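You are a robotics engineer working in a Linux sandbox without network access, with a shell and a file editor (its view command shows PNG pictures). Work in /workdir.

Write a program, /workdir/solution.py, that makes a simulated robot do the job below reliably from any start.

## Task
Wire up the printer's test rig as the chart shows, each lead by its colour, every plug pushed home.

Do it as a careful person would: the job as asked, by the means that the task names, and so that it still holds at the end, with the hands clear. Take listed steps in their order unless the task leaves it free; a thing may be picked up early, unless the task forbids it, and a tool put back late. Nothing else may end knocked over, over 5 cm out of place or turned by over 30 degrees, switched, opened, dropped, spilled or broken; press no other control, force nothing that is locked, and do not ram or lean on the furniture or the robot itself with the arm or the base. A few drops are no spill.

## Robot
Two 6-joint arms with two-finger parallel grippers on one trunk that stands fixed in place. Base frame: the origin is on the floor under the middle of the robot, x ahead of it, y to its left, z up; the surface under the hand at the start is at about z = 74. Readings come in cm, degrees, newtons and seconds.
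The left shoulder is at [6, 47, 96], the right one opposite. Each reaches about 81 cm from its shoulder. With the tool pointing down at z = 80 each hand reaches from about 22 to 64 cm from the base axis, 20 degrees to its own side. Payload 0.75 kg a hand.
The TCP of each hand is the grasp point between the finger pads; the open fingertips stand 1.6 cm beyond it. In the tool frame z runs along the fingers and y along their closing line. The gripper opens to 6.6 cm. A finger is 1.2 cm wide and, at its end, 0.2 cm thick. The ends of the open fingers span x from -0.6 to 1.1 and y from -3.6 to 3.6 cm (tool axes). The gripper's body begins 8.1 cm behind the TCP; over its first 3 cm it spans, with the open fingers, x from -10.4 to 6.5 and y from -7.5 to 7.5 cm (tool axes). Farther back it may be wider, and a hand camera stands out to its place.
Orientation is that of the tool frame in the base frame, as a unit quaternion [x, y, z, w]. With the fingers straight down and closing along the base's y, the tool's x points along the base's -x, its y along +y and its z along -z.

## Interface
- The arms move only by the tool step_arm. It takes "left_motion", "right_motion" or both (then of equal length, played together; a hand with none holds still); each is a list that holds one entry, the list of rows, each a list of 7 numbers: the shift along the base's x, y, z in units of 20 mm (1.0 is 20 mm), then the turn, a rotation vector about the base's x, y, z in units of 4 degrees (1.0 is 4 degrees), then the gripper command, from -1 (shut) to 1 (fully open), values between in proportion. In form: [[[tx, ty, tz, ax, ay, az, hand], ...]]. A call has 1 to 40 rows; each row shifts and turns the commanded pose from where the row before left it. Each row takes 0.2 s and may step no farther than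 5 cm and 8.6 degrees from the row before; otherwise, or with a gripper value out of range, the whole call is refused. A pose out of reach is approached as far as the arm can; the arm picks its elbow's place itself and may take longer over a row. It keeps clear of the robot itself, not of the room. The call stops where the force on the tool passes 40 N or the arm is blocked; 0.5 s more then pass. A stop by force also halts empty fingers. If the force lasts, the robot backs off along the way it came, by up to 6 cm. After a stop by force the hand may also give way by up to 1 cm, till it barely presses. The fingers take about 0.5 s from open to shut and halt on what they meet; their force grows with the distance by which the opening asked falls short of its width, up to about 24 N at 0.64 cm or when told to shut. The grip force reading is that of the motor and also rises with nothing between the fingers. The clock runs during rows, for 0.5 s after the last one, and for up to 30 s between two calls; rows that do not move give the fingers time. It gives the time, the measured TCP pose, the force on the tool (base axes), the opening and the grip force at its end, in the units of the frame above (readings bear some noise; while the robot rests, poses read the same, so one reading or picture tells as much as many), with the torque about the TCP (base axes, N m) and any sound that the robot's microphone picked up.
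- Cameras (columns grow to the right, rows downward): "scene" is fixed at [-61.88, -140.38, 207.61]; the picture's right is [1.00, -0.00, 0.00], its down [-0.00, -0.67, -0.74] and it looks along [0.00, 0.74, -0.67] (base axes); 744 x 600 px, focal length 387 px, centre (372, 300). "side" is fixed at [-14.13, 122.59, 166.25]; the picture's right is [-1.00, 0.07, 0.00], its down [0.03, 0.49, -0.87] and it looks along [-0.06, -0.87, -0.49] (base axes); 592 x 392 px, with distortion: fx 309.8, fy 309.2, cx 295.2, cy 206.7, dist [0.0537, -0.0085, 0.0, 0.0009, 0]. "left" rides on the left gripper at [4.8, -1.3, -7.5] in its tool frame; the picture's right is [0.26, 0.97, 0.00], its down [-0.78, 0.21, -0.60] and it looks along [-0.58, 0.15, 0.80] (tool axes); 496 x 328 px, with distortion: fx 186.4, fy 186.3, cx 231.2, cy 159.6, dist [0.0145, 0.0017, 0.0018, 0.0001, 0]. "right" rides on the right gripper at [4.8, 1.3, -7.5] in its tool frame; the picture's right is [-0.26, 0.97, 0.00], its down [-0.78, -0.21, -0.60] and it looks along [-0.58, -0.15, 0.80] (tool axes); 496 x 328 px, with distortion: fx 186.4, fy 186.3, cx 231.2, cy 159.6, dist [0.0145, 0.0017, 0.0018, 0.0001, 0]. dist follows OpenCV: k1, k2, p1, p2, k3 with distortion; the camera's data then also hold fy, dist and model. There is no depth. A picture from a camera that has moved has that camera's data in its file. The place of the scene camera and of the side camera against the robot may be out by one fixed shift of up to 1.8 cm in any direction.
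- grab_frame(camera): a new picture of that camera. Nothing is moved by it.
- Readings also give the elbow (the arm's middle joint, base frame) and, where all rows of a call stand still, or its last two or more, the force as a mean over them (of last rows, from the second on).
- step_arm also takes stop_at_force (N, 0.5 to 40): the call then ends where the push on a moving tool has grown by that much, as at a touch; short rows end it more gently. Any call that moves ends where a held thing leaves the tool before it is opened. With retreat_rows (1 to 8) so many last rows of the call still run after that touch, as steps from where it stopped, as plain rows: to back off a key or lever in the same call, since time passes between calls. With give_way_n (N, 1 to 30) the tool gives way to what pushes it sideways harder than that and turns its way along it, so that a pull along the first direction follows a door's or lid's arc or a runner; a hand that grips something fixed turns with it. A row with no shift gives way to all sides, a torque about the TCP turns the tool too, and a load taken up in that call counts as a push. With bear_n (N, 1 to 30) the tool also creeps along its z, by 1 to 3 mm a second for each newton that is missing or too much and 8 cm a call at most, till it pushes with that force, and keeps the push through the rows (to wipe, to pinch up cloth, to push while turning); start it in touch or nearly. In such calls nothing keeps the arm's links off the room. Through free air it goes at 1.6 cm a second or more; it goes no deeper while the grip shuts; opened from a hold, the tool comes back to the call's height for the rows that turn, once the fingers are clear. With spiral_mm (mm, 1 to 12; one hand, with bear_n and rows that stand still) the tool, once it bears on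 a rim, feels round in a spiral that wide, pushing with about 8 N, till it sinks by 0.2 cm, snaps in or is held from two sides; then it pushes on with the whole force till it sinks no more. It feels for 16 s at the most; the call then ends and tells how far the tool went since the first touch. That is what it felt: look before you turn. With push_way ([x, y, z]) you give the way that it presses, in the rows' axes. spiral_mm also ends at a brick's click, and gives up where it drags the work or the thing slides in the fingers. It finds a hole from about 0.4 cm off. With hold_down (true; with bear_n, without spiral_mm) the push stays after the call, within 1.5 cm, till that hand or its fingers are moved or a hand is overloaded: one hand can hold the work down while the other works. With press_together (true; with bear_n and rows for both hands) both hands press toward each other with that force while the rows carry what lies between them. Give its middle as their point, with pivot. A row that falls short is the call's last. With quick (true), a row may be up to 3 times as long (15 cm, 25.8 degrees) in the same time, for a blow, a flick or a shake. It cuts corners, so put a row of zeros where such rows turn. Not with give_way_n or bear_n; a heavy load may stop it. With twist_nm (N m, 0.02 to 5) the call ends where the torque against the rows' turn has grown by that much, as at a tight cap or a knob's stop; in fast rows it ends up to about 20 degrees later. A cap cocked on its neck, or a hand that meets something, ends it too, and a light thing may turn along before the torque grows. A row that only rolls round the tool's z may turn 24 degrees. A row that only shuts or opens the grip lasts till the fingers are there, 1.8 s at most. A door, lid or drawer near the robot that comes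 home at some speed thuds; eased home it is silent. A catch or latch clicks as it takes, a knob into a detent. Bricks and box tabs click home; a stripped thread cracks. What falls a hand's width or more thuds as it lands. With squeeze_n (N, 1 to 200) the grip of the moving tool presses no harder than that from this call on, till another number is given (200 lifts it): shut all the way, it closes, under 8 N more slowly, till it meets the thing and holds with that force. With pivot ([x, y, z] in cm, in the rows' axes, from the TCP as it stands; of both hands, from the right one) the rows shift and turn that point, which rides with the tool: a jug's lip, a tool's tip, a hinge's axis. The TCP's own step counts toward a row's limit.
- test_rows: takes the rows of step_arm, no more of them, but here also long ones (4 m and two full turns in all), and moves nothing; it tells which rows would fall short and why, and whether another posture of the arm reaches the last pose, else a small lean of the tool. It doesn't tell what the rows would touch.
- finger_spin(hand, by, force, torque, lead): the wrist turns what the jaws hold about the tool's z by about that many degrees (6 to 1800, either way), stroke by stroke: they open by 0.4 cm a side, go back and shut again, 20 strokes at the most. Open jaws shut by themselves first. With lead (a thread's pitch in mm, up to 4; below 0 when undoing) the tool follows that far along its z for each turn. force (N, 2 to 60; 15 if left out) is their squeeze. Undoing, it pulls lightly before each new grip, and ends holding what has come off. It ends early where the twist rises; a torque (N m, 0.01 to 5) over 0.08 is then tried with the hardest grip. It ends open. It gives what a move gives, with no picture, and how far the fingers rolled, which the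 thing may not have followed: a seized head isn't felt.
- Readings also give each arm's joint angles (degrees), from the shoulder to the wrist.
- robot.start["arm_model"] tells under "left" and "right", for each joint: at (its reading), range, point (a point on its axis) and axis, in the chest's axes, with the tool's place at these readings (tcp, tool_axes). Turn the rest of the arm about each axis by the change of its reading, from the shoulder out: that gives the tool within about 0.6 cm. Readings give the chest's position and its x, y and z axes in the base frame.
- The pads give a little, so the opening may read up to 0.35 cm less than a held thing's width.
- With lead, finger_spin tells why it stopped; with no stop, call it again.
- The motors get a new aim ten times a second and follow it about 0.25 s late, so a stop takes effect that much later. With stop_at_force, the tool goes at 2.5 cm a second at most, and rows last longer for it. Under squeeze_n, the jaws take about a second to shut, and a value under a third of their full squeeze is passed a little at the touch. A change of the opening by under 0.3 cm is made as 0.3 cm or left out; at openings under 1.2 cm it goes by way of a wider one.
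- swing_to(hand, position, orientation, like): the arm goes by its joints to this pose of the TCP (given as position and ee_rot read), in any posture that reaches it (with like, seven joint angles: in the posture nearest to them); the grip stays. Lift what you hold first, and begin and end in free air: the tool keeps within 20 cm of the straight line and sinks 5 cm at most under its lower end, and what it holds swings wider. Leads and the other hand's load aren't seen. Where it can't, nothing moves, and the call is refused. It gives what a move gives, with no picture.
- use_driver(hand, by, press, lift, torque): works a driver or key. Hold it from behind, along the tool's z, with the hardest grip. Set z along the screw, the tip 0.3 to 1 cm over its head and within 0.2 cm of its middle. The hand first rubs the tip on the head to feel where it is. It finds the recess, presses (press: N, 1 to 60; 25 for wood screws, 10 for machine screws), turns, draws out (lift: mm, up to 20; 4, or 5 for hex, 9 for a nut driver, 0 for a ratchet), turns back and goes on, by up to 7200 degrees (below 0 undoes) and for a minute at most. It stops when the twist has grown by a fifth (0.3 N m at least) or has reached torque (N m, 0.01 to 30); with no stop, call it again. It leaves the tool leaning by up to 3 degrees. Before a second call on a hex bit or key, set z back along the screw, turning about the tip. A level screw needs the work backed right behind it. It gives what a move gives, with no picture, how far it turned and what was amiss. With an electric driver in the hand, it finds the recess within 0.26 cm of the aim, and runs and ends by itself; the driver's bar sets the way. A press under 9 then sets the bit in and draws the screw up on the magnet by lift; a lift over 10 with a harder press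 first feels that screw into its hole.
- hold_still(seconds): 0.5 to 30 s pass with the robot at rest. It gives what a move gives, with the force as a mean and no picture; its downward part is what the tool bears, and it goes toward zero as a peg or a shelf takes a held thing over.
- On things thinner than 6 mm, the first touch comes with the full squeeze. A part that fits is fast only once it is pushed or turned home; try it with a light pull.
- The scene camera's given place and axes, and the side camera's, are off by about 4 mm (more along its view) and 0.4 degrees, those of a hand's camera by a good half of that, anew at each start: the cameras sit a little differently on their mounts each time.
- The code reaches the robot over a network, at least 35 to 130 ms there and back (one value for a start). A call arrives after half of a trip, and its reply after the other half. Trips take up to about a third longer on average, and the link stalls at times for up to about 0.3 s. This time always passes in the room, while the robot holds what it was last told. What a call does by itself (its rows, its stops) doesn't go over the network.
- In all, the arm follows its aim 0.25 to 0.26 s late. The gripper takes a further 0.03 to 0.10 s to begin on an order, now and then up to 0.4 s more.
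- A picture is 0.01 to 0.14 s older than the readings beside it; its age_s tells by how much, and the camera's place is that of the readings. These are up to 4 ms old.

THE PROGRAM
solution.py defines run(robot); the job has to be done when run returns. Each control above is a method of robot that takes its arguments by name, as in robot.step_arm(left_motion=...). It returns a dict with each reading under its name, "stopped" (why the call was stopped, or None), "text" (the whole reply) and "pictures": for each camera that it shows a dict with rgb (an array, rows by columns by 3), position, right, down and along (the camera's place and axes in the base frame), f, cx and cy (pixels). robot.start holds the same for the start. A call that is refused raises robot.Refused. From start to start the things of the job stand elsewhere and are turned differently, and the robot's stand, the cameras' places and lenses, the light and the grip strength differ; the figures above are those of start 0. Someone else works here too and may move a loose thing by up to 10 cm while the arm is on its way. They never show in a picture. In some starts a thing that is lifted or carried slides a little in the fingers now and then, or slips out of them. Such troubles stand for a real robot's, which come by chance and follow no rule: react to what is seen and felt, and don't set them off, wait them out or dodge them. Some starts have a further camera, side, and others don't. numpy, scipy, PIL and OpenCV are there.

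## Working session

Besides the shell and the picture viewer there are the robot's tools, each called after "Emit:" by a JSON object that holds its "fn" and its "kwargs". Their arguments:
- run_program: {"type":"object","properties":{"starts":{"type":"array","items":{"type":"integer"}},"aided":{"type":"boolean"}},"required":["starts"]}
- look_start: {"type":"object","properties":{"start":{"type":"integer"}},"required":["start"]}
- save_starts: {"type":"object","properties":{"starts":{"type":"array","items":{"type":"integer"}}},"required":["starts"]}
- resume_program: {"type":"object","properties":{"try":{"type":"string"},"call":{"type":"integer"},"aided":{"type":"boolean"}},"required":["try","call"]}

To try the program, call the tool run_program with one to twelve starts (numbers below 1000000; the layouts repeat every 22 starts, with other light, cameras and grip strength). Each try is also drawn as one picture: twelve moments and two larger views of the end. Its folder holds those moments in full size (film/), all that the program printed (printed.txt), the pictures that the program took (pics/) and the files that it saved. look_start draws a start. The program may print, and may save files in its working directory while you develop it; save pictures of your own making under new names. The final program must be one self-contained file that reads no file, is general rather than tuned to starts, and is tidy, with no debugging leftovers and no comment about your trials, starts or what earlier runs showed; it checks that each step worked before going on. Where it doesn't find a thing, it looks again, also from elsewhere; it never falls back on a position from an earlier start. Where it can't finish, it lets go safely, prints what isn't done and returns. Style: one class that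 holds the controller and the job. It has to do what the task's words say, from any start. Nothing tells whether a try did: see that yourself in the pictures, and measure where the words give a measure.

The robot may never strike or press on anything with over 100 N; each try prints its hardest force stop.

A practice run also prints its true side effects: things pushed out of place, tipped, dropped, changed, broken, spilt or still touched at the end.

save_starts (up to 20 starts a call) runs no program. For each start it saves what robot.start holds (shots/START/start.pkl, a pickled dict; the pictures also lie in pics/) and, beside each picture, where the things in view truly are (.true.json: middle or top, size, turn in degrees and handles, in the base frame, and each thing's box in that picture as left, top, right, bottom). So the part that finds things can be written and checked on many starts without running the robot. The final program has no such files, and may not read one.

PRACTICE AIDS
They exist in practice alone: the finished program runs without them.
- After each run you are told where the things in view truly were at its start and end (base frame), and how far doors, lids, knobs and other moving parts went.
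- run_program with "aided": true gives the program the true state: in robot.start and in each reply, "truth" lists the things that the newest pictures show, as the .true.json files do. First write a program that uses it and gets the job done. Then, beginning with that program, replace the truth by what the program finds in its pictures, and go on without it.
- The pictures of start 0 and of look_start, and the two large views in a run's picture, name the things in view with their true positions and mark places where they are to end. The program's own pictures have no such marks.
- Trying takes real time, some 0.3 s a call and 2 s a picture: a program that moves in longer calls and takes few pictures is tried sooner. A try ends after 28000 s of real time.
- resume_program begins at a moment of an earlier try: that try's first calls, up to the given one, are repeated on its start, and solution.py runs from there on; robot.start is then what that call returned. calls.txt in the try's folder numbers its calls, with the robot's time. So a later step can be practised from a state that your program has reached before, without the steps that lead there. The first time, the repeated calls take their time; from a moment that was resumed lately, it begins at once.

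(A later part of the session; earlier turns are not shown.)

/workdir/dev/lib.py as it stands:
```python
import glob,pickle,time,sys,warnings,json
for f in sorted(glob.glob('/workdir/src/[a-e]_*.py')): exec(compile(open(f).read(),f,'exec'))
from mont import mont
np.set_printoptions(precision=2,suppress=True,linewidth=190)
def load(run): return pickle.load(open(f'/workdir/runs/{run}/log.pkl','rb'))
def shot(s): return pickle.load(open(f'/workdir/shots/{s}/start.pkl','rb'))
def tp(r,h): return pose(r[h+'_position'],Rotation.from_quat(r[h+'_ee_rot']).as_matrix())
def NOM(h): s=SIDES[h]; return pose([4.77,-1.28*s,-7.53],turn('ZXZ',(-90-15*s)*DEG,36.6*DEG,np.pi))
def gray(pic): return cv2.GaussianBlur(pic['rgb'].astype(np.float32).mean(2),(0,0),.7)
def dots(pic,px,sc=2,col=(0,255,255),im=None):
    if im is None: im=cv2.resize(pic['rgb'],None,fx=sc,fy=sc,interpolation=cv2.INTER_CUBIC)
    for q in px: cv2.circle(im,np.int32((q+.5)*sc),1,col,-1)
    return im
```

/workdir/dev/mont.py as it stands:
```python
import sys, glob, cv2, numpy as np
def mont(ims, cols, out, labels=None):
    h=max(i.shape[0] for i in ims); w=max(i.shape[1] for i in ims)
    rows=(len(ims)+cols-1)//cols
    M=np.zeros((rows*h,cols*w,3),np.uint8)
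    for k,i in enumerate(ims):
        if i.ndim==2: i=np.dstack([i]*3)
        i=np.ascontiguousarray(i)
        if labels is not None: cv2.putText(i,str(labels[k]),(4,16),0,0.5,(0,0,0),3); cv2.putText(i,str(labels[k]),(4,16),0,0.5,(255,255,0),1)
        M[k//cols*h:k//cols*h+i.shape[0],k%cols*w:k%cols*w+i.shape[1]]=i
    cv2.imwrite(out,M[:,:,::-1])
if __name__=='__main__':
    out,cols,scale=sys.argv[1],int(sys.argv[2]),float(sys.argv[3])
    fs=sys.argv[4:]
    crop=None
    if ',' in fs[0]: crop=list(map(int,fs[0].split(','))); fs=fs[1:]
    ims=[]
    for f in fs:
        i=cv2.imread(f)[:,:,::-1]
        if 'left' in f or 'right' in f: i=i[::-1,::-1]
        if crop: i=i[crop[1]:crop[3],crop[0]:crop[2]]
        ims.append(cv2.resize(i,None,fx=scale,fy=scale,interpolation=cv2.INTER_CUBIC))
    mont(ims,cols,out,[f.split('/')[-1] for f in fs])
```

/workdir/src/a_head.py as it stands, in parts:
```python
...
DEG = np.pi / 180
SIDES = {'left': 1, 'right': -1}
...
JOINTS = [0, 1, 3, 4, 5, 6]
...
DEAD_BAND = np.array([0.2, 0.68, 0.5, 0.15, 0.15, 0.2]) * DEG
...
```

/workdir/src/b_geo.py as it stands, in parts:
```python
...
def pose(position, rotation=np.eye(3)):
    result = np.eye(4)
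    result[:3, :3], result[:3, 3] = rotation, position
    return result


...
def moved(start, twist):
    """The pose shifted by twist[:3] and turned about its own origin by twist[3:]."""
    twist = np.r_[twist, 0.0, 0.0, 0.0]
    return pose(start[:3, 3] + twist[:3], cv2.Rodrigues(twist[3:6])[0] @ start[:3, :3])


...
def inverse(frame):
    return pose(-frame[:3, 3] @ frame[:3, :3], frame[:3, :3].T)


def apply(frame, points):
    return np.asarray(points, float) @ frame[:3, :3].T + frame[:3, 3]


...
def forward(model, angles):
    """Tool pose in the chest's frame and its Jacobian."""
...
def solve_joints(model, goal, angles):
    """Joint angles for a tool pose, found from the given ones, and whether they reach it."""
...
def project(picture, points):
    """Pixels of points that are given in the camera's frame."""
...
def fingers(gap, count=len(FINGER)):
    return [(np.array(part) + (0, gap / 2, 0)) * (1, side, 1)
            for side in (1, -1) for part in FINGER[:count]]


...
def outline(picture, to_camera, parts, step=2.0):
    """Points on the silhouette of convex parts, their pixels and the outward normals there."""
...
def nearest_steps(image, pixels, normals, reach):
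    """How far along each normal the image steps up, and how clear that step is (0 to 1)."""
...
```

Emit:
{"fn": "run_program", "kwargs": {"starts": [2,4,6,8,12,14,17,18], "aided": true}}

```text
start 2: the program ran to its end; ended at 49 s after 52 calls; force stops 0; side effects: none; picture: runs/011_start2/film.png
truly, at the start (base frame, cm): black lead middle [28.9, 22.6, 74.3]; black plug middle [40.8, 23.0, 74.6], turned -100.0 degrees; black plug middle [39.9, 18.1, 74.6], turned -100.0 degrees; blue lead middle [29.9, 32.5, 74.3]; blue plug middle [40.4, 38.0, 74.6], turned -75.0 degrees; blue plug middle [41.8, 33.2, 74.6], turned -75.0 degrees; green lead middle [27.2, -1.8, 74.3]; green plug middle [38.9, -2.3, 74.6], turned -104.0 degrees; green plug middle [37.8, -7.4, 74.6], turned -107.0 degrees; red lead middle [29.9, -11.4, 74.3]; red plug middle [41.4, -15.2, 74.6], turned -120.0 degrees; red plug middle [38.9, -19.5, 74.6], turned -120.0 degrees; yellow lead middle [29.3, 2.3, 74.4]; yellow plug middle [39.5, 8.6, 74.6], turned -71.0 degrees; yellow plug middle [41.3, 4.0, 74.6], turned -70.0 degrees; thumb nut middle [36.5, 52.0, 74.5], turned -90.0 degrees
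truly, at the end (base frame, cm): black lead middle [28.9, 22.6, 74.3]; black plug middle [40.8, 23.0, 74.6], turned -100.0 degrees; black plug middle [39.9, 18.1, 74.6], turned -100.0 degrees; blue lead middle [29.9, 32.5, 74.3]; blue plug middle [40.4, 38.0, 74.6], turned -75.0 degrees; blue plug middle [41.8, 33.2, 74.6], turned -75.0 degrees; green lead middle [27.2, -1.8, 74.3]; green plug middle [38.9, -2.3, 74.6], turned -104.0 degrees; green plug middle [37.8, -7.4, 74.6], turned -107.0 degrees; red lead middle [29.9, -11.4, 74.3]; red plug middle [41.4, -15.2, 74.6], turned -120.0 degrees; red plug middle [38.9, -19.5, 74.6], turned -120.0 degrees; yellow lead middle [29.3, 2.3, 74.4]; yellow plug middle [39.5, 8.6, 74.6], turned -71.0 degrees; yellow plug middle [41.3, 4.0, 74.6], turned -70.0 degrees; star nut middle [40.5, -41.5, 74.6], turned -70.0 degrees

start 4: the program ran to its end; ended at 38 s after 43 calls; force stops 0; side effects: none; picture: runs/011_start4/film.png
truly, at the start (base frame, cm): black lead middle [36.3, 20.9, 74.4]; black plug middle [48.4, 20.7, 74.6], turned -101.0 degrees; black plug middle [47.0, 15.9, 74.6], turned -101.0 degrees; blue lead middle [37.9, 25.2, 74.4]; blue plug middle [46.6, 33.4, 74.6], turned -60.0 degrees; blue plug middle [49.2, 29.0, 74.6], turned -58.0 degrees; green lead middle [38.2, -9.1, 74.3]; green plug middle [48.6, -7.4, 74.6], turned -73.0 degrees; green plug middle [50.1, -12.2, 74.6], turned -73.0 degrees; red lead middle [27.1, -12.0, 74.3]; red plug middle [39.2, -12.1, 74.6], turned -102.0 degrees; red plug middle [38.1, -16.9, 74.6], turned -103.0 degrees; yellow lead middle [38.8, 4.6, 74.3]; yellow plug middle [50.5, 7.6, 74.6], turned -87.0 degrees; yellow plug middle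 [50.7, 2.6, 74.6], turned -87.0 degrees; star nut middle [45.5, -41.5, 74.6], turned -70.0 degrees
truly, at the end (base frame, cm): black lead middle [36.3, 20.9, 74.4]; black plug middle [48.4, 20.7, 74.6], turned -101.0 degrees; black plug middle [47.0, 15.9, 74.6], turned -101.0 degrees; blue lead middle [37.9, 25.2, 74.4]; blue plug middle [46.6, 33.4, 74.6], turned -60.0 degrees; blue plug middle [49.2, 29.0, 74.6], turned -58.0 degrees; green lead middle [38.2, -9.1, 74.3]; green plug middle [48.6, -7.4, 74.6], turned -73.0 degrees; green plug middle [50.1, -12.2, 74.6], turned -73.0 degrees; red lead middle [27.1, -12.0, 74.3]; red plug middle [39.2, -12.1, 74.6], turned -102.0 degrees; red plug middle [38.1, -16.9, 74.6], turned -103.0 degrees; yellow lead middle [38.8, 4.6, 74.3]; yellow plug middle [50.5, 7.6, 74.6], turned -87.0 degrees; yellow plug middle [50.7, 2.6, 74.6], turned -87.0 degrees; thumb nut middle [41.5, 52.0, 74.5], turned -90.0 degrees

start 6: the program ran to its end; ended at 42 s after 49 calls; force stops 0; side effects: none; picture: runs/011_start6/film.png
truly, at the start (base frame, cm): black lead middle [28.9, 19.3, 74.4]; black plug middle [40.1, 14.5, 74.6], turned -126.0 degrees; black plug middle [36.6, 10.4, 74.6], turned -124.0 degrees; blue lead middle [25.9, 32.4, 74.3]; blue plug middle [36.8, 27.7, 74.6], turned -126.0 degrees; blue plug middle [33.9, 23.6, 74.6], turned -126.0 degrees; green lead middle [38.8, -3.1, 74.3]; green plug middle [49.1, 2.9, 74.6], turned -72.0 degrees; green plug middle [50.7, -1.9, 74.6], turned -72.0 degrees; red lead middle [30.7, -14.0, 74.3]; red plug middle [41.5, -19.5, 74.6], turned -129.0 degrees; red plug middle [38.4, -23.4, 74.6], turned -129.0 degrees; yellow lead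 middle [33.1, 11.3, 74.3]; yellow plug middle [44.6, 8.5, 74.6], turned -120.0 degrees; yellow plug middle [42.7, 3.8, 74.6], turned -117.0 degrees; thumb nut middle [41.5, 47.0, 74.5], turned -90.0 degrees
truly, at the end (base frame, cm): black lead middle [28.9, 19.3, 74.4]; black plug middle [40.1, 14.5, 74.6], turned -126.0 degrees; black plug middle [36.6, 10.4, 74.6], turned -124.0 degrees; blue lead middle [25.9, 32.4, 74.3]; blue plug middle [36.8, 27.7, 74.6], turned -126.0 degrees; blue plug middle [33.9, 23.6, 74.6], turned -126.0 degrees; green lead middle [38.8, -3.1, 74.3]; green plug middle [49.1, 2.9, 74.6], turned -72.0 degrees; green plug middle [50.7, -1.9, 74.6], turned -72.0 degrees; red lead middle [30.7, -14.0, 74.3]; red plug middle [41.5, -19.5, 74.6], turned -129.0 degrees; red plug middle [38.4, -23.4, 74.6], turned -129.0 degrees; yellow lead middle [33.1, 11.3, 74.3]; yellow plug middle [44.6, 8.5, 74.6], turned -120.0 degrees; yellow plug middle [42.7, 3.8, 74.6], turned -117.0 degrees; thumb nut middle [41.5, 47.0, 74.5], turned -90.0 degrees

start 8: the program ran to its end; ended at 48 s after 49 calls; force stops 0; side effects: none; picture: runs/011_start8/film.png
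truly, at the start (base frame, cm): black lead middle [27.0, 7.8, 74.3]; black plug middle [38.0, 12.3, 74.6], turned -80.0 degrees; black plug middle [38.9, 7.4, 74.6], turned -80.0 degrees; blue lead middle [34.0, 30.9, 74.3]; blue plug middle [45.6, 28.3, 74.6], turned -114.0 degrees; blue plug middle [43.6, 23.8, 74.6], turned -115.0 degrees; green lead middle [34.3, -6.1, 74.4]; green plug middle [46.0, -4.9, 74.6], turned -98.0 degrees; green plug middle [45.8, -9.9, 74.6], turned -95.0 degrees; red lead middle [36.3, -25.0, 74.3]; red plug middle [46.8, -19.2, 74.6], turned -73.0 degrees; red plug middle [48.3, -24.0, 74.6], turned -73.0 degrees; yellow lead middle [39.1, -2.3, 74.3]; yellow plug middle [46.9, 7.0, 74.6], turned -52.0 degrees; yellow plug middle [49.9, 3.0, 74.6], turned -52.0 degrees; thumb nut middle [41.5, 47.0, 74.5], turned -90.0 degrees
truly, at the end (base frame, cm): black lead middle [27.0, 7.8, 74.3]; black plug middle [38.0, 12.3, 74.6], turned -80.0 degrees; black plug middle [38.9, 7.4, 74.6], turned -80.0 degrees; blue lead middle [34.0, 30.9, 74.3]; blue plug middle [45.6, 28.3, 74.6], turned -114.0 degrees; blue plug middle [43.6, 23.8, 74.6], turned -115.0 degrees; green lead middle [34.3, -6.1, 74.4]; green plug middle [46.0, -4.9, 74.6], turned -98.0 degrees; green plug middle [45.8, -9.9, 74.6], turned -95.0 degrees; red lead middle [36.3, -25.0, 74.3]; red plug middle [46.8, -19.2, 74.6], turned -73.0 degrees; red plug middle [48.3, -24.0, 74.6], turned -73.0 degrees; yellow lead middle [39.1, -2.3, 74.3]; yellow plug middle [46.9, 7.0, 74.6], turned -52.0 degrees; yellow plug middle [49.9, 3.0, 74.6], turned -52.0 degrees; carriage wheel middle [33.0, 50.0, 74.5], turned -90.0 degrees

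start 12: the program ran to its end; ended at 42 s after 49 calls; force stops 0; side effects: none; picture: runs/011_start12/film.png
truly, at the start (base frame, cm): black lead middle [34.0, -4.0, 74.3]; black plug middle [40.9, 6.0, 74.6], turned -45.0 degrees; black plug middle [44.0, 2.0, 74.6], turned -49.0 degrees; blue lead middle [32.0, 15.7, 74.3]; blue plug middle [43.3, 19.3, 74.6], turned -84.0 degrees; blue plug middle [43.8, 14.3, 74.6], turned -84.0 degrees; green lead middle [29.8, -19.1, 74.3]; green plug middle [41.8, -18.4, 74.6], turned -98.0 degrees; green plug middle [40.8, -23.2, 74.6], turned -99.0 degrees; red lead middle [29.1, -24.8, 74.4]; red plug middle [40.5, -27.8, 74.6], turned -117.0 degrees; red plug middle [38.8, -32.3, 74.6], turned -117.0 degrees; yellow lead middle [30.5, -0.4, 74.4]; yellow plug middle [41.9, -3.5, 74.6], turned -114.0 degrees; yellow plug middle [40.5, -7.2, 74.6], turned -116.0 degrees; thumb nut middle [36.5, 42.0, 74.5], turned -90.0 degrees
truly, at the end (base frame, cm): black lead middle [34.0, -4.0, 74.3]; black plug middle [40.9, 6.0, 74.6], turned -45.0 degrees; black plug middle [44.0, 2.0, 74.6], turned -49.0 degrees; blue lead middle [32.0, 15.7, 74.3]; blue plug middle [43.8, 14.3, 74.6], turned -84.0 degrees; green lead middle [29.8, -19.1, 74.3]; green plug middle [41.8, -18.4, 74.6], turned -98.0 degrees; green plug middle [40.8, -23.2, 74.6], turned -99.0 degrees; red lead middle [29.1, -24.8, 74.4]; red plug middle [40.5, -27.8, 74.6], turned -117.0 degrees; red plug middle [38.8, -32.3, 74.6], turned -117.0 degrees; yellow lead middle [30.5, -0.4, 74.4]; yellow plug middle [41.9, -3.5, 74.6], turned -114.0 degrees; yellow plug middle [40.5, -7.2, 74.6], turned -116.0 degrees; star nut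 middle [40.5, -51.5, 74.6], turned -70.0 degrees; hot end fan middle [48.0, 43.5, 74.5], turned -105.0 degrees

start 14: the program ran to its end; ended at 44 s after 46 calls; force stops 0; side effects: none; picture: runs/011_start14/film.png
truly, at the start (base frame, cm): black lead middle [29.0, 12.5, 74.3]; black plug middle [39.8, 17.7, 74.6], turned -76.0 degrees; black plug middle [41.0, 12.8, 74.6], turned -76.0 degrees; blue lead middle [34.5, 27.5, 74.3]; blue plug middle [43.5, 35.3, 74.6], turned -61.0 degrees; blue plug middle [45.9, 30.9, 74.6], turned -61.0 degrees; green lead middle [31.4, 2.2, 74.3]; green plug middle [43.2, 3.3, 74.6], turned -97.0 degrees; green plug middle [42.7, -1.6, 74.6], turned -97.0 degrees; red lead middle [37.9, -14.8, 74.3]; red plug middle [49.9, -13.5, 74.6], turned -96.0 degrees; red plug middle [49.4, -18.4, 74.6], turned -96.0 degrees; yellow lead middle [36.2, 16.4, 74.7]; yellow plug middle [48.0, 17.2, 74.6], turned -98.0 degrees; yellow plug middle [47.3, 12.3, 74.6], turned -98.0 degrees; thumb nut middle [41.5, 57.0, 74.5], turned -90.0 degrees
truly, at the end (base frame, cm): black lead middle [29.0, 12.5, 74.3]; black plug middle [39.8, 17.7, 74.6], turned -76.0 degrees; black plug middle [41.0, 12.8, 74.6], turned -76.0 degrees; blue lead middle [34.5, 27.5, 74.3]; blue plug middle [43.5, 35.3, 74.6], turned -61.0 degrees; blue plug middle [45.9, 30.9, 74.6], turned -61.0 degrees; green lead middle [31.4, 2.2, 74.3]; green plug middle [43.2, 3.3, 74.6], turned -97.0 degrees; green plug middle [42.7, -1.6, 74.6], turned -97.0 degrees; red lead middle [37.9, -14.8, 74.3]; red plug middle [49.9, -13.5, 74.6], turned -96.0 degrees; red plug middle [49.4, -18.4, 74.6], turned -96.0 degrees; yellow lead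 middle [36.2, 16.4, 74.7]; yellow plug middle [48.0, 17.2, 74.6], turned -98.0 degrees; yellow plug middle [47.3, 12.3, 74.6], turned -98.0 degrees; thumb nut middle [41.5, 57.0, 74.5], turned -90.0 degrees

start 17: the program ran to its end; ended at 39 s after 43 calls; force stops 0; side effects: none; picture: runs/011_start17/film.png
truly, at the start (base frame, cm): black lead middle [32.8, 8.2, 74.3]; black plug middle [42.0, 15.8, 74.6], turned -63.0 degrees; black plug middle [44.3, 11.4, 74.6], turned -63.0 degrees; blue lead middle [39.0, 19.9, 74.3]; blue plug middle [50.6, 20.1, 74.6], turned -94.0 degrees; blue plug middle [50.2, 15.1, 74.6], turned -94.0 degrees; green lead middle [31.2, -7.2, 74.3]; green plug middle [43.1, -6.4, 74.6], turned -98.0 degrees; green plug middle [42.4, -11.3, 74.6], turned -98.0 degrees; red lead middle [37.7, -21.3, 74.3]; red plug middle [49.7, -22.9, 74.6], turned -109.0 degrees; red plug middle [48.0, -27.6, 74.6], turned -110.0 degrees; yellow lead middle [37.2, 0.9, 74.3]; yellow plug middle [47.8, 6.7, 74.6], turned -73.0 degrees; yellow plug middle [49.2, 1.9, 74.6], turned -73.0 degrees
truly, at the end (base frame, cm): black lead middle [32.8, 8.2, 74.3]; black plug middle [42.0, 15.8, 74.6], turned -63.0 degrees; black plug middle [44.3, 11.4, 74.6], turned -63.0 degrees; blue lead middle [39.0, 19.9, 74.3]; blue plug middle [50.6, 20.1, 74.6], turned -94.0 degrees; blue plug middle [50.2, 15.1, 74.6], turned -94.0 degrees; green lead middle [31.2, -7.2, 74.3]; green plug middle [43.1, -6.4, 74.6], turned -98.0 degrees; green plug middle [42.4, -11.3, 74.6], turned -98.0 degrees; red lead middle [37.7, -21.3, 74.3]; red plug middle [49.7, -22.9, 74.6], turned -109.0 degrees; red plug middle [48.0, -27.6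, 74.6], turned -110.0 degrees; yellow lead middle [37.2, 0.9, 74.3]; yellow plug middle [47.8, 6.7, 74.6], turned -73.0 degrees; yellow plug middle [49.2, 1.9, 74.6], turned -73.0 degrees; star nut middle [45.5, -46.5, 74.6], turned -70.0 degrees

start 18: the program ran to its end; ended at 27 s after 31 calls; force stops 0; side effects: none; picture: runs/011_start18/film.png
truly, at the start (base frame, cm): black lead middle [40.3, 4.4, 74.3]; black plug middle [48.9, 12.7, 74.6], turned -58.0 degrees; black plug middle [51.5, 8.4, 74.6], turned -58.0 degrees; blue lead middle [38.8, 22.5, 74.3]; blue plug middle [49.4, 27.8, 74.6], turned -76.0 degrees; blue plug middle [50.6, 22.9, 74.6], turned -76.0 degrees; green lead middle [38.1, -16.1, 74.3]; green plug middle [49.0, -11.5, 74.6], turned -79.0 degrees; green plug middle [50.0, -16.4, 74.6], turned -79.0 degrees; red lead middle [39.1, -28.6, 74.3]; red plug middle [50.3, -24.2, 74.6], turned -80.0 degrees; red plug middle [51.1, -29.1, 74.6], turned -81.0 degrees; yellow lead middle [35.5, -0.8, 74.4]; yellow plug middle [45.5, 6.0, 74.6], turned -68.0 degrees; yellow plug middle [47.4, 1.3, 74.6], turned -67.0 degrees; thumb nut middle [41.5, 47.0, 74.5], turned -90.0 degrees
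truly, at the end (base frame, cm): black lead middle [40.3, 4.4, 74.3]; black plug middle [48.9, 12.7, 74.6], turned -58.0 degrees; black plug middle [51.5, 8.4, 74.6], turned -58.0 degrees; blue lead middle [38.8, 22.5, 74.3]; blue plug middle [49.4, 27.8, 74.6], turned -76.0 degrees; blue plug middle [50.6, 22.9, 74.6], turned -76.0 degrees; green lead middle [38.1, -16.1, 74.3]; green plug middle [49.0, -11.5, 74.6], turned -79.0 degrees; green plug middle [50.0, -16.4, 74.6], turned -79.0 degrees; red lead middle [39.1, -28.6, 74.3]; red plug middle [50.3, -24.2, 74.6], turned -80.0 degrees; red plug middle [51.1, -29.1, 74.6], turned -81.0 degrees; yellow lead middle [35.5, -0.8, 74.4]; yellow plug middle [45.5, 6.0, 74.6], turned -68.0 degrees; yellow plug middle [47.4, 1.3, 74.6], turned -67.0 degrees; thumb nut middle [41.5, 47.0, 74.5], turned -90.0 degrees
```

```bash
cd /workdir/dev && cat > t_sag.py <<'E'
from lib import *
rows=[]
for d in sorted(glob.glob('/workdir/runs/011*')):
    M=pickle.load(open(d+'/moves.pkl','rb')); st=pickle.load(open(d+'/start.pkl','rb')); ch=pose(st['chest position'],np.transpose(st['chest axes']))
    for h in SIDES:
        am=st['arm_model'][h]; prev=np.radians(st[h+'_joint angles'])[JOINTS]; u=np.zeros(6); q0=prev
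        for m in M:
            if m['h']!=h: continue
            q=m['q']; c=solve_joints(am,inverse(ch)@m['aim'],q)[0]; u=np.clip(u+6*(q-prev),-DEAD_BAND,DEAD_BAND)
            rows.append((d[-2:],h,q,(c-q)/DEG,u/DEAD_BAND,forward(am,q)[1],(q-prev)/DEG/m['rows'])); prev=q
for r in rows[:22]: print(r[0],r[1][0],(r[2]/DEG).round(0),r[3],r[4].round(1))
pickle.dump(rows,open('sag.pkl','wb'))
Q=np.array([r[2] for r in rows]); L=np.array([r[3] for r in rows]); U=np.array([r[4] for r in rows]); V=np.array([r[6] for r in rows]); Ji=np.array([np.linalg.inv(r[5]) for r in rows])/DEG
for j in range(6):
    A=np.c_[np.ones(len(Q)),U[:,j],V[:,j],np.sin(Q[:,1]),np.sin(Q[:,1]+Q[:,2]),Ji[:,j,2]]
    k=np.linalg.lstsq(A,L[:,j])[0]; print(j,k,np.std(L[:,j]-A@k).round(2),np.std(L[:,j]).round(2))
E
python3 t_sag.py; grep -h '!!' ../runs/011*/printed.txt
```

```text
12 l [ 55.  10. 103. -21.  56.  65.] [ 0.32 -0.14  0.02 -0.36 -0.08  0.54] [ 1. -1.  1. -1. -1.  1.]
12 l [ 54.  17. 110. -27.  44.  68.] [-0.36  1.3  -0.2  -0.24 -0.13  0.36] [-1.  1.  1. -1. -1.  1.]
12 l [ 34.  26. 106.  10.  65.  26.] [-0.03  1.62 -1.34 -0.3   0.18  0.07] [-1.  1. -1.  1.  1. -1.]
12 l [ 35.  -1. 126.  -6.  50.  36.] [ 0.55  0.58  0.46 -0.94 -1.21  1.06] [ 1. -1.  1. -1. -1.  1.]
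12 l [ 52.  15. 107.  -7.  56.  53.] [ 0.36  1.14 -1.05 -0.57  0.05  0.63] [ 1.  1. -1. -1.  1.  1.]
12 l [61. 32. 78. -8. 68. 60.] [ 0.16  0.77 -1.05  0.03 -0.03  0.66] [ 1.  1. -1. -1.  1.  1.]
12 l [ 43.  26. 104. -22.  40.  61.] [-0.09 -0.13 -0.23 -0.52 -0.01  0.83] [-1. -1.  1. -1. -1.  1.]
12 l [ 43.  29. 105. -24.  37.  64.] [ 0.36  1.42 -0.78  0.05  0.37  0.13] [-0.2  1.   1.  -1.  -1.   1. ]
12 l [ 51.  31. 100. -42.  40.  85.] [ 0.2   1.2  -1.83  0.07  0.95  0.12] [ 1.  1. -1. -1.  1.  1.]
12 l [ 51.  33. 100. -45.  38.  88.] [-0.41  1.2  -1.62  0.43  0.34 -0.19] [ 1.  1. -1. -1. -1.  1.]
12 l [ 61.  52.  59. -31.  80. 112.] [-0.2   1.14 -2.48  1.17  0.92 -0.02] [ 1.  1. -1.  1.  1.  1.]
12 l [ 61.  55.  58. -31.  79. 113.] [-0.21  0.78 -1.71  1.03 -0.02 -0.12] [ 1.  1. -1.  1. -1.  1.]
12 l [ 64.  47.  63. -30.  83. 114.] [-0.13 -1.04 -0.34  1.15  0.21  0.22] [ 1. -1.  1.  1.  1.  1.]
12 l [ 20. -17. 130.   0.  64.  18.] [ 0.16  0.69  0.86 -0.79 -1.05  0.37] [-1. -1.  1.  1. -1. -1.]
12 r [ 55.  11. 103. -22.  56.  65.] [ 0.11  0.67 -0.15 -0.07 -0.15  0.32] [ 1.  1.  1. -1. -1.  1.]
12 r [ 54.  17. 111. -26.  42.  70.] [-0.41  1.04 -0.5   0.4   0.07 -0.01] [-1.  1.  1. -1. -1.  1.]
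12 r [ 34.  26. 106.  13.  63.  26.] [-0.02  1.15 -1.36 -0.17  0.41  0.08] [-1.  1. -1.  1.  1. -1.]
12 r [59. 26. 88. -6. 62. 61.] [-0.04  0.89 -1.72  0.08  0.89 -0.07] [ 1.  1. -1. -1. -1.  1.]
12 r [ 49.  10. 112.  -5.  53.  51.] [-0.41 -0.21 -0.03  0.4  -0.34 -0.73] [-1. -1.  1.  1. -1. -1.]
12 r [ 31.  -4. 131.  -3.  47.  32.] [-0.29  0.72 -0.21 -0.33 -0.53 -0.11] [-1. -1.  1.  1. -1. -1.]
12 r [ 21. -16. 132.   1.  62.  20.] [-0.04  0.42  0.12 -0.44 -0.44  0.08] [-1. -1.  1.  1.  1. -1.]
12 r [ 62.  51.  64. -32.  67.  98.] [-0.    0.81 -2.3   0.51  0.63 -0.24] [ 1.  1. -1. -1.  1.  1.]
0 [  0.41   0.26  -0.04  -0.48  -0.3  543.62] 0.27 0.34
1 [-3.01  0.59  0.04 -1.12  3.11 -1.35] 0.36 0.69
2 [-0.47  0.45  0.03 -1.19 -0.51 -0.28] 0.47 0.94
3 [-2.36  0.01  0.04  1.5   2.07  0.26] 0.91 1.01
4 [ 0.03  0.11  0.    1.16  0.11 -0.14] 0.4 0.55
5 [ 2.45  0.19  0.03 -1.22 -2.11  0.31] 0.95 1.02
```

```bash
cd /workdir/dev && cat > t_sag2.py <<'E'
from lib import *
rows=pickle.load(open('sag.pkl','rb')); keys=sorted({r[:2] for r in rows}); am={h:shot(5)['arm_model'][h] for h in SIDES}
W=np.diag([1,1,1,20,20,20.])
def grav(h,q):
    T,J=forward(am[h],q); com=-T[:3,2]*10   # hand's centre of mass
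    return J[2]+np.cross(J[3:].T,com)[:,2]
for name,feat in dict(none=lambda r:[r[4]],const=lambda r:[r[4],np.ones(6)],tcp=lambda r:[r[4],r[5][2]/100],grav=lambda r:[r[4],grav(r[1],r[2])/100],gravf=lambda r:[r[4],grav(r[1],r[2])/100,abs(grav(r[1],r[2]))/100*r[4]],vel=lambda r:[r[4],grav(r[1],r[2])/100,r[6]],all=lambda r:[r[4],grav(r[1],r[2])/100,r[6],np.ones(6),np.ones(6)*np.sin(r[2][1])]).items():
  for per in (0,1):
    A=[];b=[]
    for r in rows:
        J=r[5]; C=np.zeros((6,6*len(keys))); k=keys.index(r[:2])*6; B=np.eye(6); B[3:,3:]=forward(am[r[1]],r[2])[0][:3,:3]*DEG; C[:,k:k+6]=B*per
        A.append(W@np.hstack([J*f*DEG for f in feat(r)]+[C])); b.append(W@J@r[3]*DEG)
    A=np.vstack(A); b=np.hstack(b); x=np.linalg.solve(A.T@A+np.eye(A.shape[1])*1e-3,A.T@b); n=len(feat(r))*6
    print(name,per,(b-A@x).reshape(-1,6).std(0)*[1,1,1,2.86,2.86,2.86]); 
    if per: print(x[:n].reshape(-1,6),'c',x[n:].reshape(-1,6).mean(0),x[n:].reshape(-1,6).std(0))
E
python3 t_sag2.py
```

```text
none 0 [0.17 0.32 0.36 0.54 0.39 0.35]
none 1 [0.15 0.17 0.31 0.46 0.32 0.26]
[[0.21 0.51 0.53 0.04 0.16 0.39]] c [ 0.38  0.01  0.11  0.08 -0.01  0.03] [0.07 0.29 0.14 0.22 0.22 0.26]
const 0 [0.17 0.17 0.35 0.48 0.39 0.27]
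const 1 [0.14 0.16 0.17 0.25 0.26 0.22]
[[ 0.19  0.61  0.46  0.09  0.09  0.25]
 [ 0.02 -1.62 -0.12 -0.35  0.36  0.14]] c [ 0.11  0.01 -1.21  0.14  1.08  0.01] [0.07 0.17 0.16 0.83 0.14 0.05]
tcp 0 [0.17 0.17 0.34 0.52 0.37 0.35]
tcp 1 [0.13 0.15 0.17 0.24 0.2  0.21]
[[ 0.18  0.63  0.45  0.09  0.07  0.29]
 [ 0.    2.45  0.54  1.14  2.72 -0.  ]] c [ 0.15  0.   -0.83  0.13  0.76  0.03] [0.07 0.09 0.16 0.91 0.13 0.05]
grav 0 [0.17 0.17 0.34 0.53 0.37 0.35]
grav 1 [0.13 0.14 0.16 0.23 0.2  0.21]
[[0.18 0.63 0.44 0.1  0.07 0.29]
 [0.   2.53 0.81 3.11 7.07 0.01]] c [ 0.12  0.   -0.87  0.13  0.81  0.03] [0.07 0.07 0.17 0.96 0.13 0.05]
gravf 0 [0.16 0.17 0.32 0.49 0.38 0.35]
gravf 1 [0.13 0.14 0.15 0.22 0.19 0.21]
[[ 0.18 -0.09  0.22  0.12  0.05  0.29]
 [ 0.    2.4   1.53  4.87  5.4   0.01]
 [ 0.    1.63  0.99 -0.99  2.78  0.  ]] c [ 0.05  0.   -0.88  0.12  0.87  0.03] [0.07 0.07 0.16 1.01 0.14 0.05]
vel 0 [0.17 0.16 0.34 0.52 0.36 0.35]
vel 1 [0.13 0.14 0.16 0.23 0.2  0.2 ]
[[ 0.2   0.57  0.4   0.05  0.04  0.26]
 [ 0.    2.5   0.9   1.76  3.86  0.01]
 [-0.01  0.04  0.04  0.04  0.05  0.01]] c [ 0.13  0.01 -0.87  0.13  0.79  0.03] [0.07 0.07 0.17 0.99 0.13 0.05]
all 0 [0.16 0.15 0.23 0.37 0.3  0.24]
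all 1 [0.13 0.13 0.16 0.23 0.19 0.2 ]
[[ 0.21  0.57  0.4   0.05  0.04  0.26]
 [ 0.    3.08 -0.53  0.34  5.15  0.01]
 [-0.01  0.04  0.04  0.04  0.04  0.01]
 [ 0.07  0.76 -0.64 -0.16 -0.07  0.18]
 [-0.24  0.04 -0.39  0.24  0.19 -0.41]] c [-0.01  0.   -0.66  0.13  0.74  0.03] [0.07 0.08 0.17 0.88 0.13 0.05]
```

```bash
cd /workdir/dev && cat > t_fing.py <<'E'
from lib import *
ims=[]
for run,i in (('010_start13',4),('011_start8',5),('011_start8',7),('011_start2',6)):
    l=load(run)[i]; pic=l['pic']; p,px,n=outline(pic,inverse(l['camera']),fingers(l['gap']),5)
    im=dots(pic,px,4); im=dots(pic,px+n*1.5,4,(255,0,0),im)[::-1,::-1]; x0=140 if l['cam']=='left' else 150
    ims.append(np.uint8(255*(im[80*4:240*4,x0*4:(x0+240)*4]/255)**.7))
mont(ims,2,'../v/a.png')
E
python3 t_fing.py
```

```text
(no output)
```

View /workdir/v/a.png

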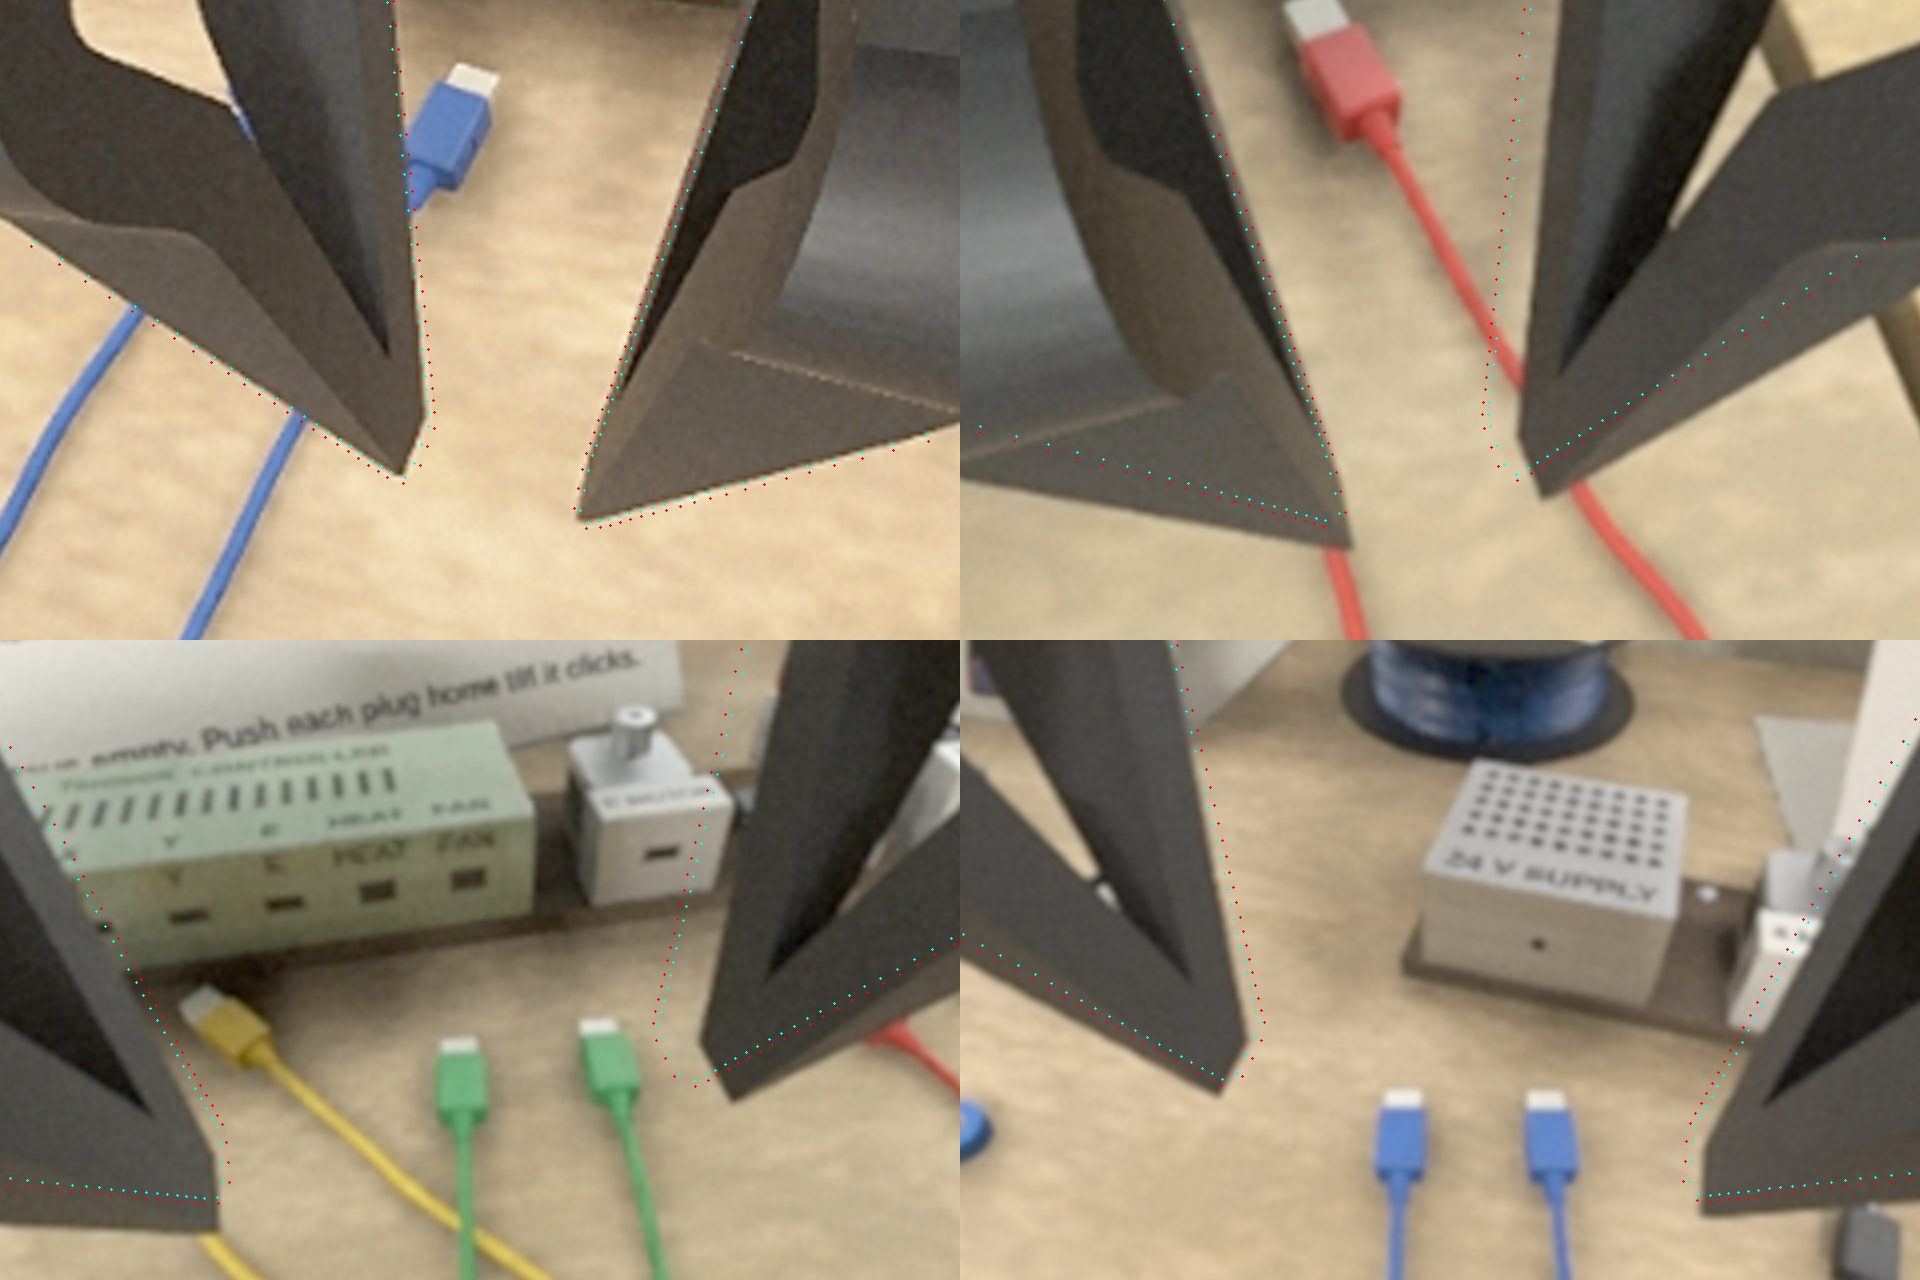

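```bash
cd /workdir/dev && cat > t_fing2.py <<'E'
from lib import *
import os
runs=[os.path.basename(d) for d in sorted(glob.glob('/workdir/runs/01[01]*'))]
D=[]
for r in runs:
    L=load(r)
    for a,b in ((4,8),(5,9)): D.append([L[a],L[b]])
p=np.array([.4,0,2., -.55,2., .1, 1.68,2.3, -2.7,.74])
def lines(p,gap):
    segs=[((p[0],p[1],p[2]),(p[3],p[1],p[4]),4,(0,0,1)),((p[3],p[1],p[4]),(p[8],p[9],-5.3),24,(-1,-.0,.3)),((p[0],p[5],p[2]),(p[6],p[7],-3.6),24,(1,1,.6))]
    E=[]
    for s in (1,-1):
        for a,b,n,out in segs:
            a,b=[(np.array(v)+(0,gap/2,0))*(1,s,1) for v in (a,b)]
            for t in (np.arange(n)+.5)/n*(1 if n<5 else .75): E.append([*(a+(b-a)*t),*(b-a)])
    return np.array(E)
def geom(l,tw,p):
    F=inverse(moved(l['camera'],tw)); E=lines(p,l['gap']); px=project(l['pic'],apply(F,E[:,:3])); t=project(l['pic'],apply(F,E[:,:3]+.01*E[:,3:]))-px
    n=t[:,::-1]*(1,-1); n/=np.hypot(*n.T)[:,None]
    c=np.c_[0*E[:,0],np.sign(E[:,1])*(l['gap']/2+.6),0*E[:,0]]; n*=np.sign(((px-project(l['pic'],apply(F,c)))*n).sum(1))[:,None]
    return px,n
X=np.zeros((len(D),7)); sig=np.r_[.25,.25,.25,[.3*DEG]*3,.3]; G=[[gray(l['pic']) for l in d] for d in D]
for it,reach in enumerate((16,12,8,5,4,3,2,2,2)):
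    N=len(p)+7*len(D); H=np.zeros((N,N)); g=np.zeros(N); res=[]
    for k,d in enumerate(D):
        idx=np.r_[np.arange(len(p)),len(p)+7*k+np.arange(7)]
        for l,gr in zip(d[:1 if it<3 else 2],G[k]):
            px,n=geom(l,X[k,:6],p); off,cl=nearest_steps(gr,px,n,reach)
            J=np.stack([((geom(l,X[k,:6],p+e)[0]-px)*n).sum(1)*1e3 for e in np.eye(len(p))*1e-3]+[((geom(l,X[k,:6]+e,p)[0]-px)*n).sum(1)*1e3 for e in np.eye(6)*1e-3]+[np.ones(len(n))],1)
            w=4*cl/(1+(off*2/reach)**2); H[np.ix_(idx,idx)]+=J.T@(J*w[:,None]); g[idx]+=J.T@(w*off); res.append(off)
    pr=np.r_[np.full(len(p),1. if it>2 else 1e4),np.tile(sig**-2,len(D))]; dx=np.linalg.solve(H+np.diag(pr),g-pr*np.r_[p*0,X.ravel()]); p=p+dx[:len(p)]; X+=dx[len(p):].reshape(-1,7)
    print(reach,np.median(np.abs(res)).round(3),p)
print(np.median(res,0)); print(X*[1,1,1,57,57,57,1]); print(X.std(0)*[1,1,1,57,57,57,1])
E
python3 t_fing2.py
```

```text
16 3.013 [ 0.45  0.03  2.01 -0.56  1.97  0.12  1.7   2.28 -2.75  0.73]
12 0.374 [ 0.47  0.03  2.01 -0.55  1.96  0.12  1.74  2.26 -2.8   0.75]
8 0.198 [ 0.49  0.03  2.   -0.55  1.95  0.13  1.76  2.24 -2.84  0.76]
5 0.325 [ 0.8  -0.03  1.62 -0.2   1.61  0.22  1.86  2.45 -2.96  0.82]
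4 0.463 [ 0.79 -0.01  1.6  -0.18  1.59  0.23  1.83  2.49 -2.98  0.83]
3 0.276 [ 0.79 -0.01  1.6  -0.18  1.58  0.23  1.83  2.48 -2.92  0.8 ]
2 0.195 [ 0.78  0.    1.6  -0.18  1.58  0.22  1.83  2.46 -2.83  0.77]
2 0.18 [ 0.78  0.    1.61 -0.18  1.6   0.22  1.84  2.46 -2.76  0.73]
2 0.164 [ 0.78  0.    1.61 -0.18  1.6   0.21  1.83  2.47 -2.72  0.71]
[-0.05  0.01  0.12  0.07  0.06  0.09  0.08  0.07  0.07  0.05  0.04  0.05  0.03  0.12  0.15  0.12  0.07  0.11  0.08  0.07  0.11  0.13  0.08  0.18  0.15  0.29  0.3   0.22 -0.05  0.02  0.06
  0.05  0.04  0.07  0.1   0.12  0.06  0.1   0.07  0.06  0.03  0.07  0.01  0.07  0.07  0.09  0.07  0.06  0.06  0.04  0.07  0.09 -0.01  0.01  0.05  0.11  0.04  0.07  0.09  0.08  0.05  0.05
  0.04  0.06  0.06  0.    0.09  0.05  0.07  0.05  0.09  0.11  0.06  0.12  0.09  0.08  0.13  0.13  0.13  0.09  0.07  0.08  0.08  0.11  0.07  0.06  0.03  0.08  0.    0.06  0.06  0.06  0.04
  0.02 -0.01  0.03  0.03  0.04  0.08  0.1   0.05  0.04  0.05 -0.  ]
[[-0.14  0.03 -0.22 -0.18 -0.32 -0.15 -0.2 ]
 [ 0.23  0.05 -0.31 -0.01 -0.14 -0.26 -0.93]
 [ 0.1   0.25  0.08 -0.22 -0.03 -0.12 -0.65]
 [-0.34  0.03  0.27  0.08 -0.05 -0.11 -1.25]
 [-0.18 -0.04  0.22 -0.17  0.21 -0.13  1.53]
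 [ 0.19  0.23 -0.38 -0.33 -0.19 -0.24 -1.03]
 [ 0.27 -0.07 -0.12 -0.2   0.12 -0.11  1.16]
 [ 0.27 -0.06 -0.19  0.11 -0.05  0.11 -1.74]
 [-0.12 -0.03  0.09  0.01  0.01 -0.03 -0.6 ]
 [-0.05  0.13  0.04 -0.14 -0.11  0.08  0.22]
 [ 0.28 -0.09 -0.23  0.14  0.08 -0.06 -0.38]
 [ 0.15  0.1  -0.28 -0.12 -0.25  0.2   0.45]
 [-0.21 -0.03  0.04 -0.19 -0.03  0.13  0.16]
 [-0.18  0.07 -0.09  0.17 -0.27  0.05 -1.7 ]
 [ 0.17 -0.1  -0.23 -0.36  0.27 -0.26 -0.7 ]
 [-0.38 -0.37  1.13 -0.03  0.05 -0.83  1.32]
 [ 0.14 -0.07 -0.07 -0.29  0.15 -0.08  0.18]
 [-0.11  0.02  0.23 -0.01  0.17 -0.08 -0.54]
 [ 0.03 -0.08 -0.13  0.01  0.03  0.03  0.57]
 [-0.07 -0.    0.29  0.27 -0.04  0.09 -0.31]
 [-0.03  0.03 -0.05 -0.27  0.04  0.03 -0.16]
 [ 0.1   0.12 -0.19  0.1   0.14 -0.17  0.1 ]
 [ 0.15  0.13  0.12 -0.21 -0.   -0.16 -0.29]
 [-0.09 -0.07  0.07  0.14 -0.09 -0.02 -0.5 ]
 [ 0.09 -0.03 -0.39 -0.11  0.08  0.02  0.67]
 [-0.07  0.07  0.17 -0.07  0.18  0.11 -0.31]
 [ 0.18 -0.08 -0.23 -0.33  0.03 -0.18  0.32]
 [-0.39  0.11  0.36  0.13  0.03 -0.03 -0.05]]
[0.19 0.12 0.3  0.17 0.14 0.19 0.79]
```

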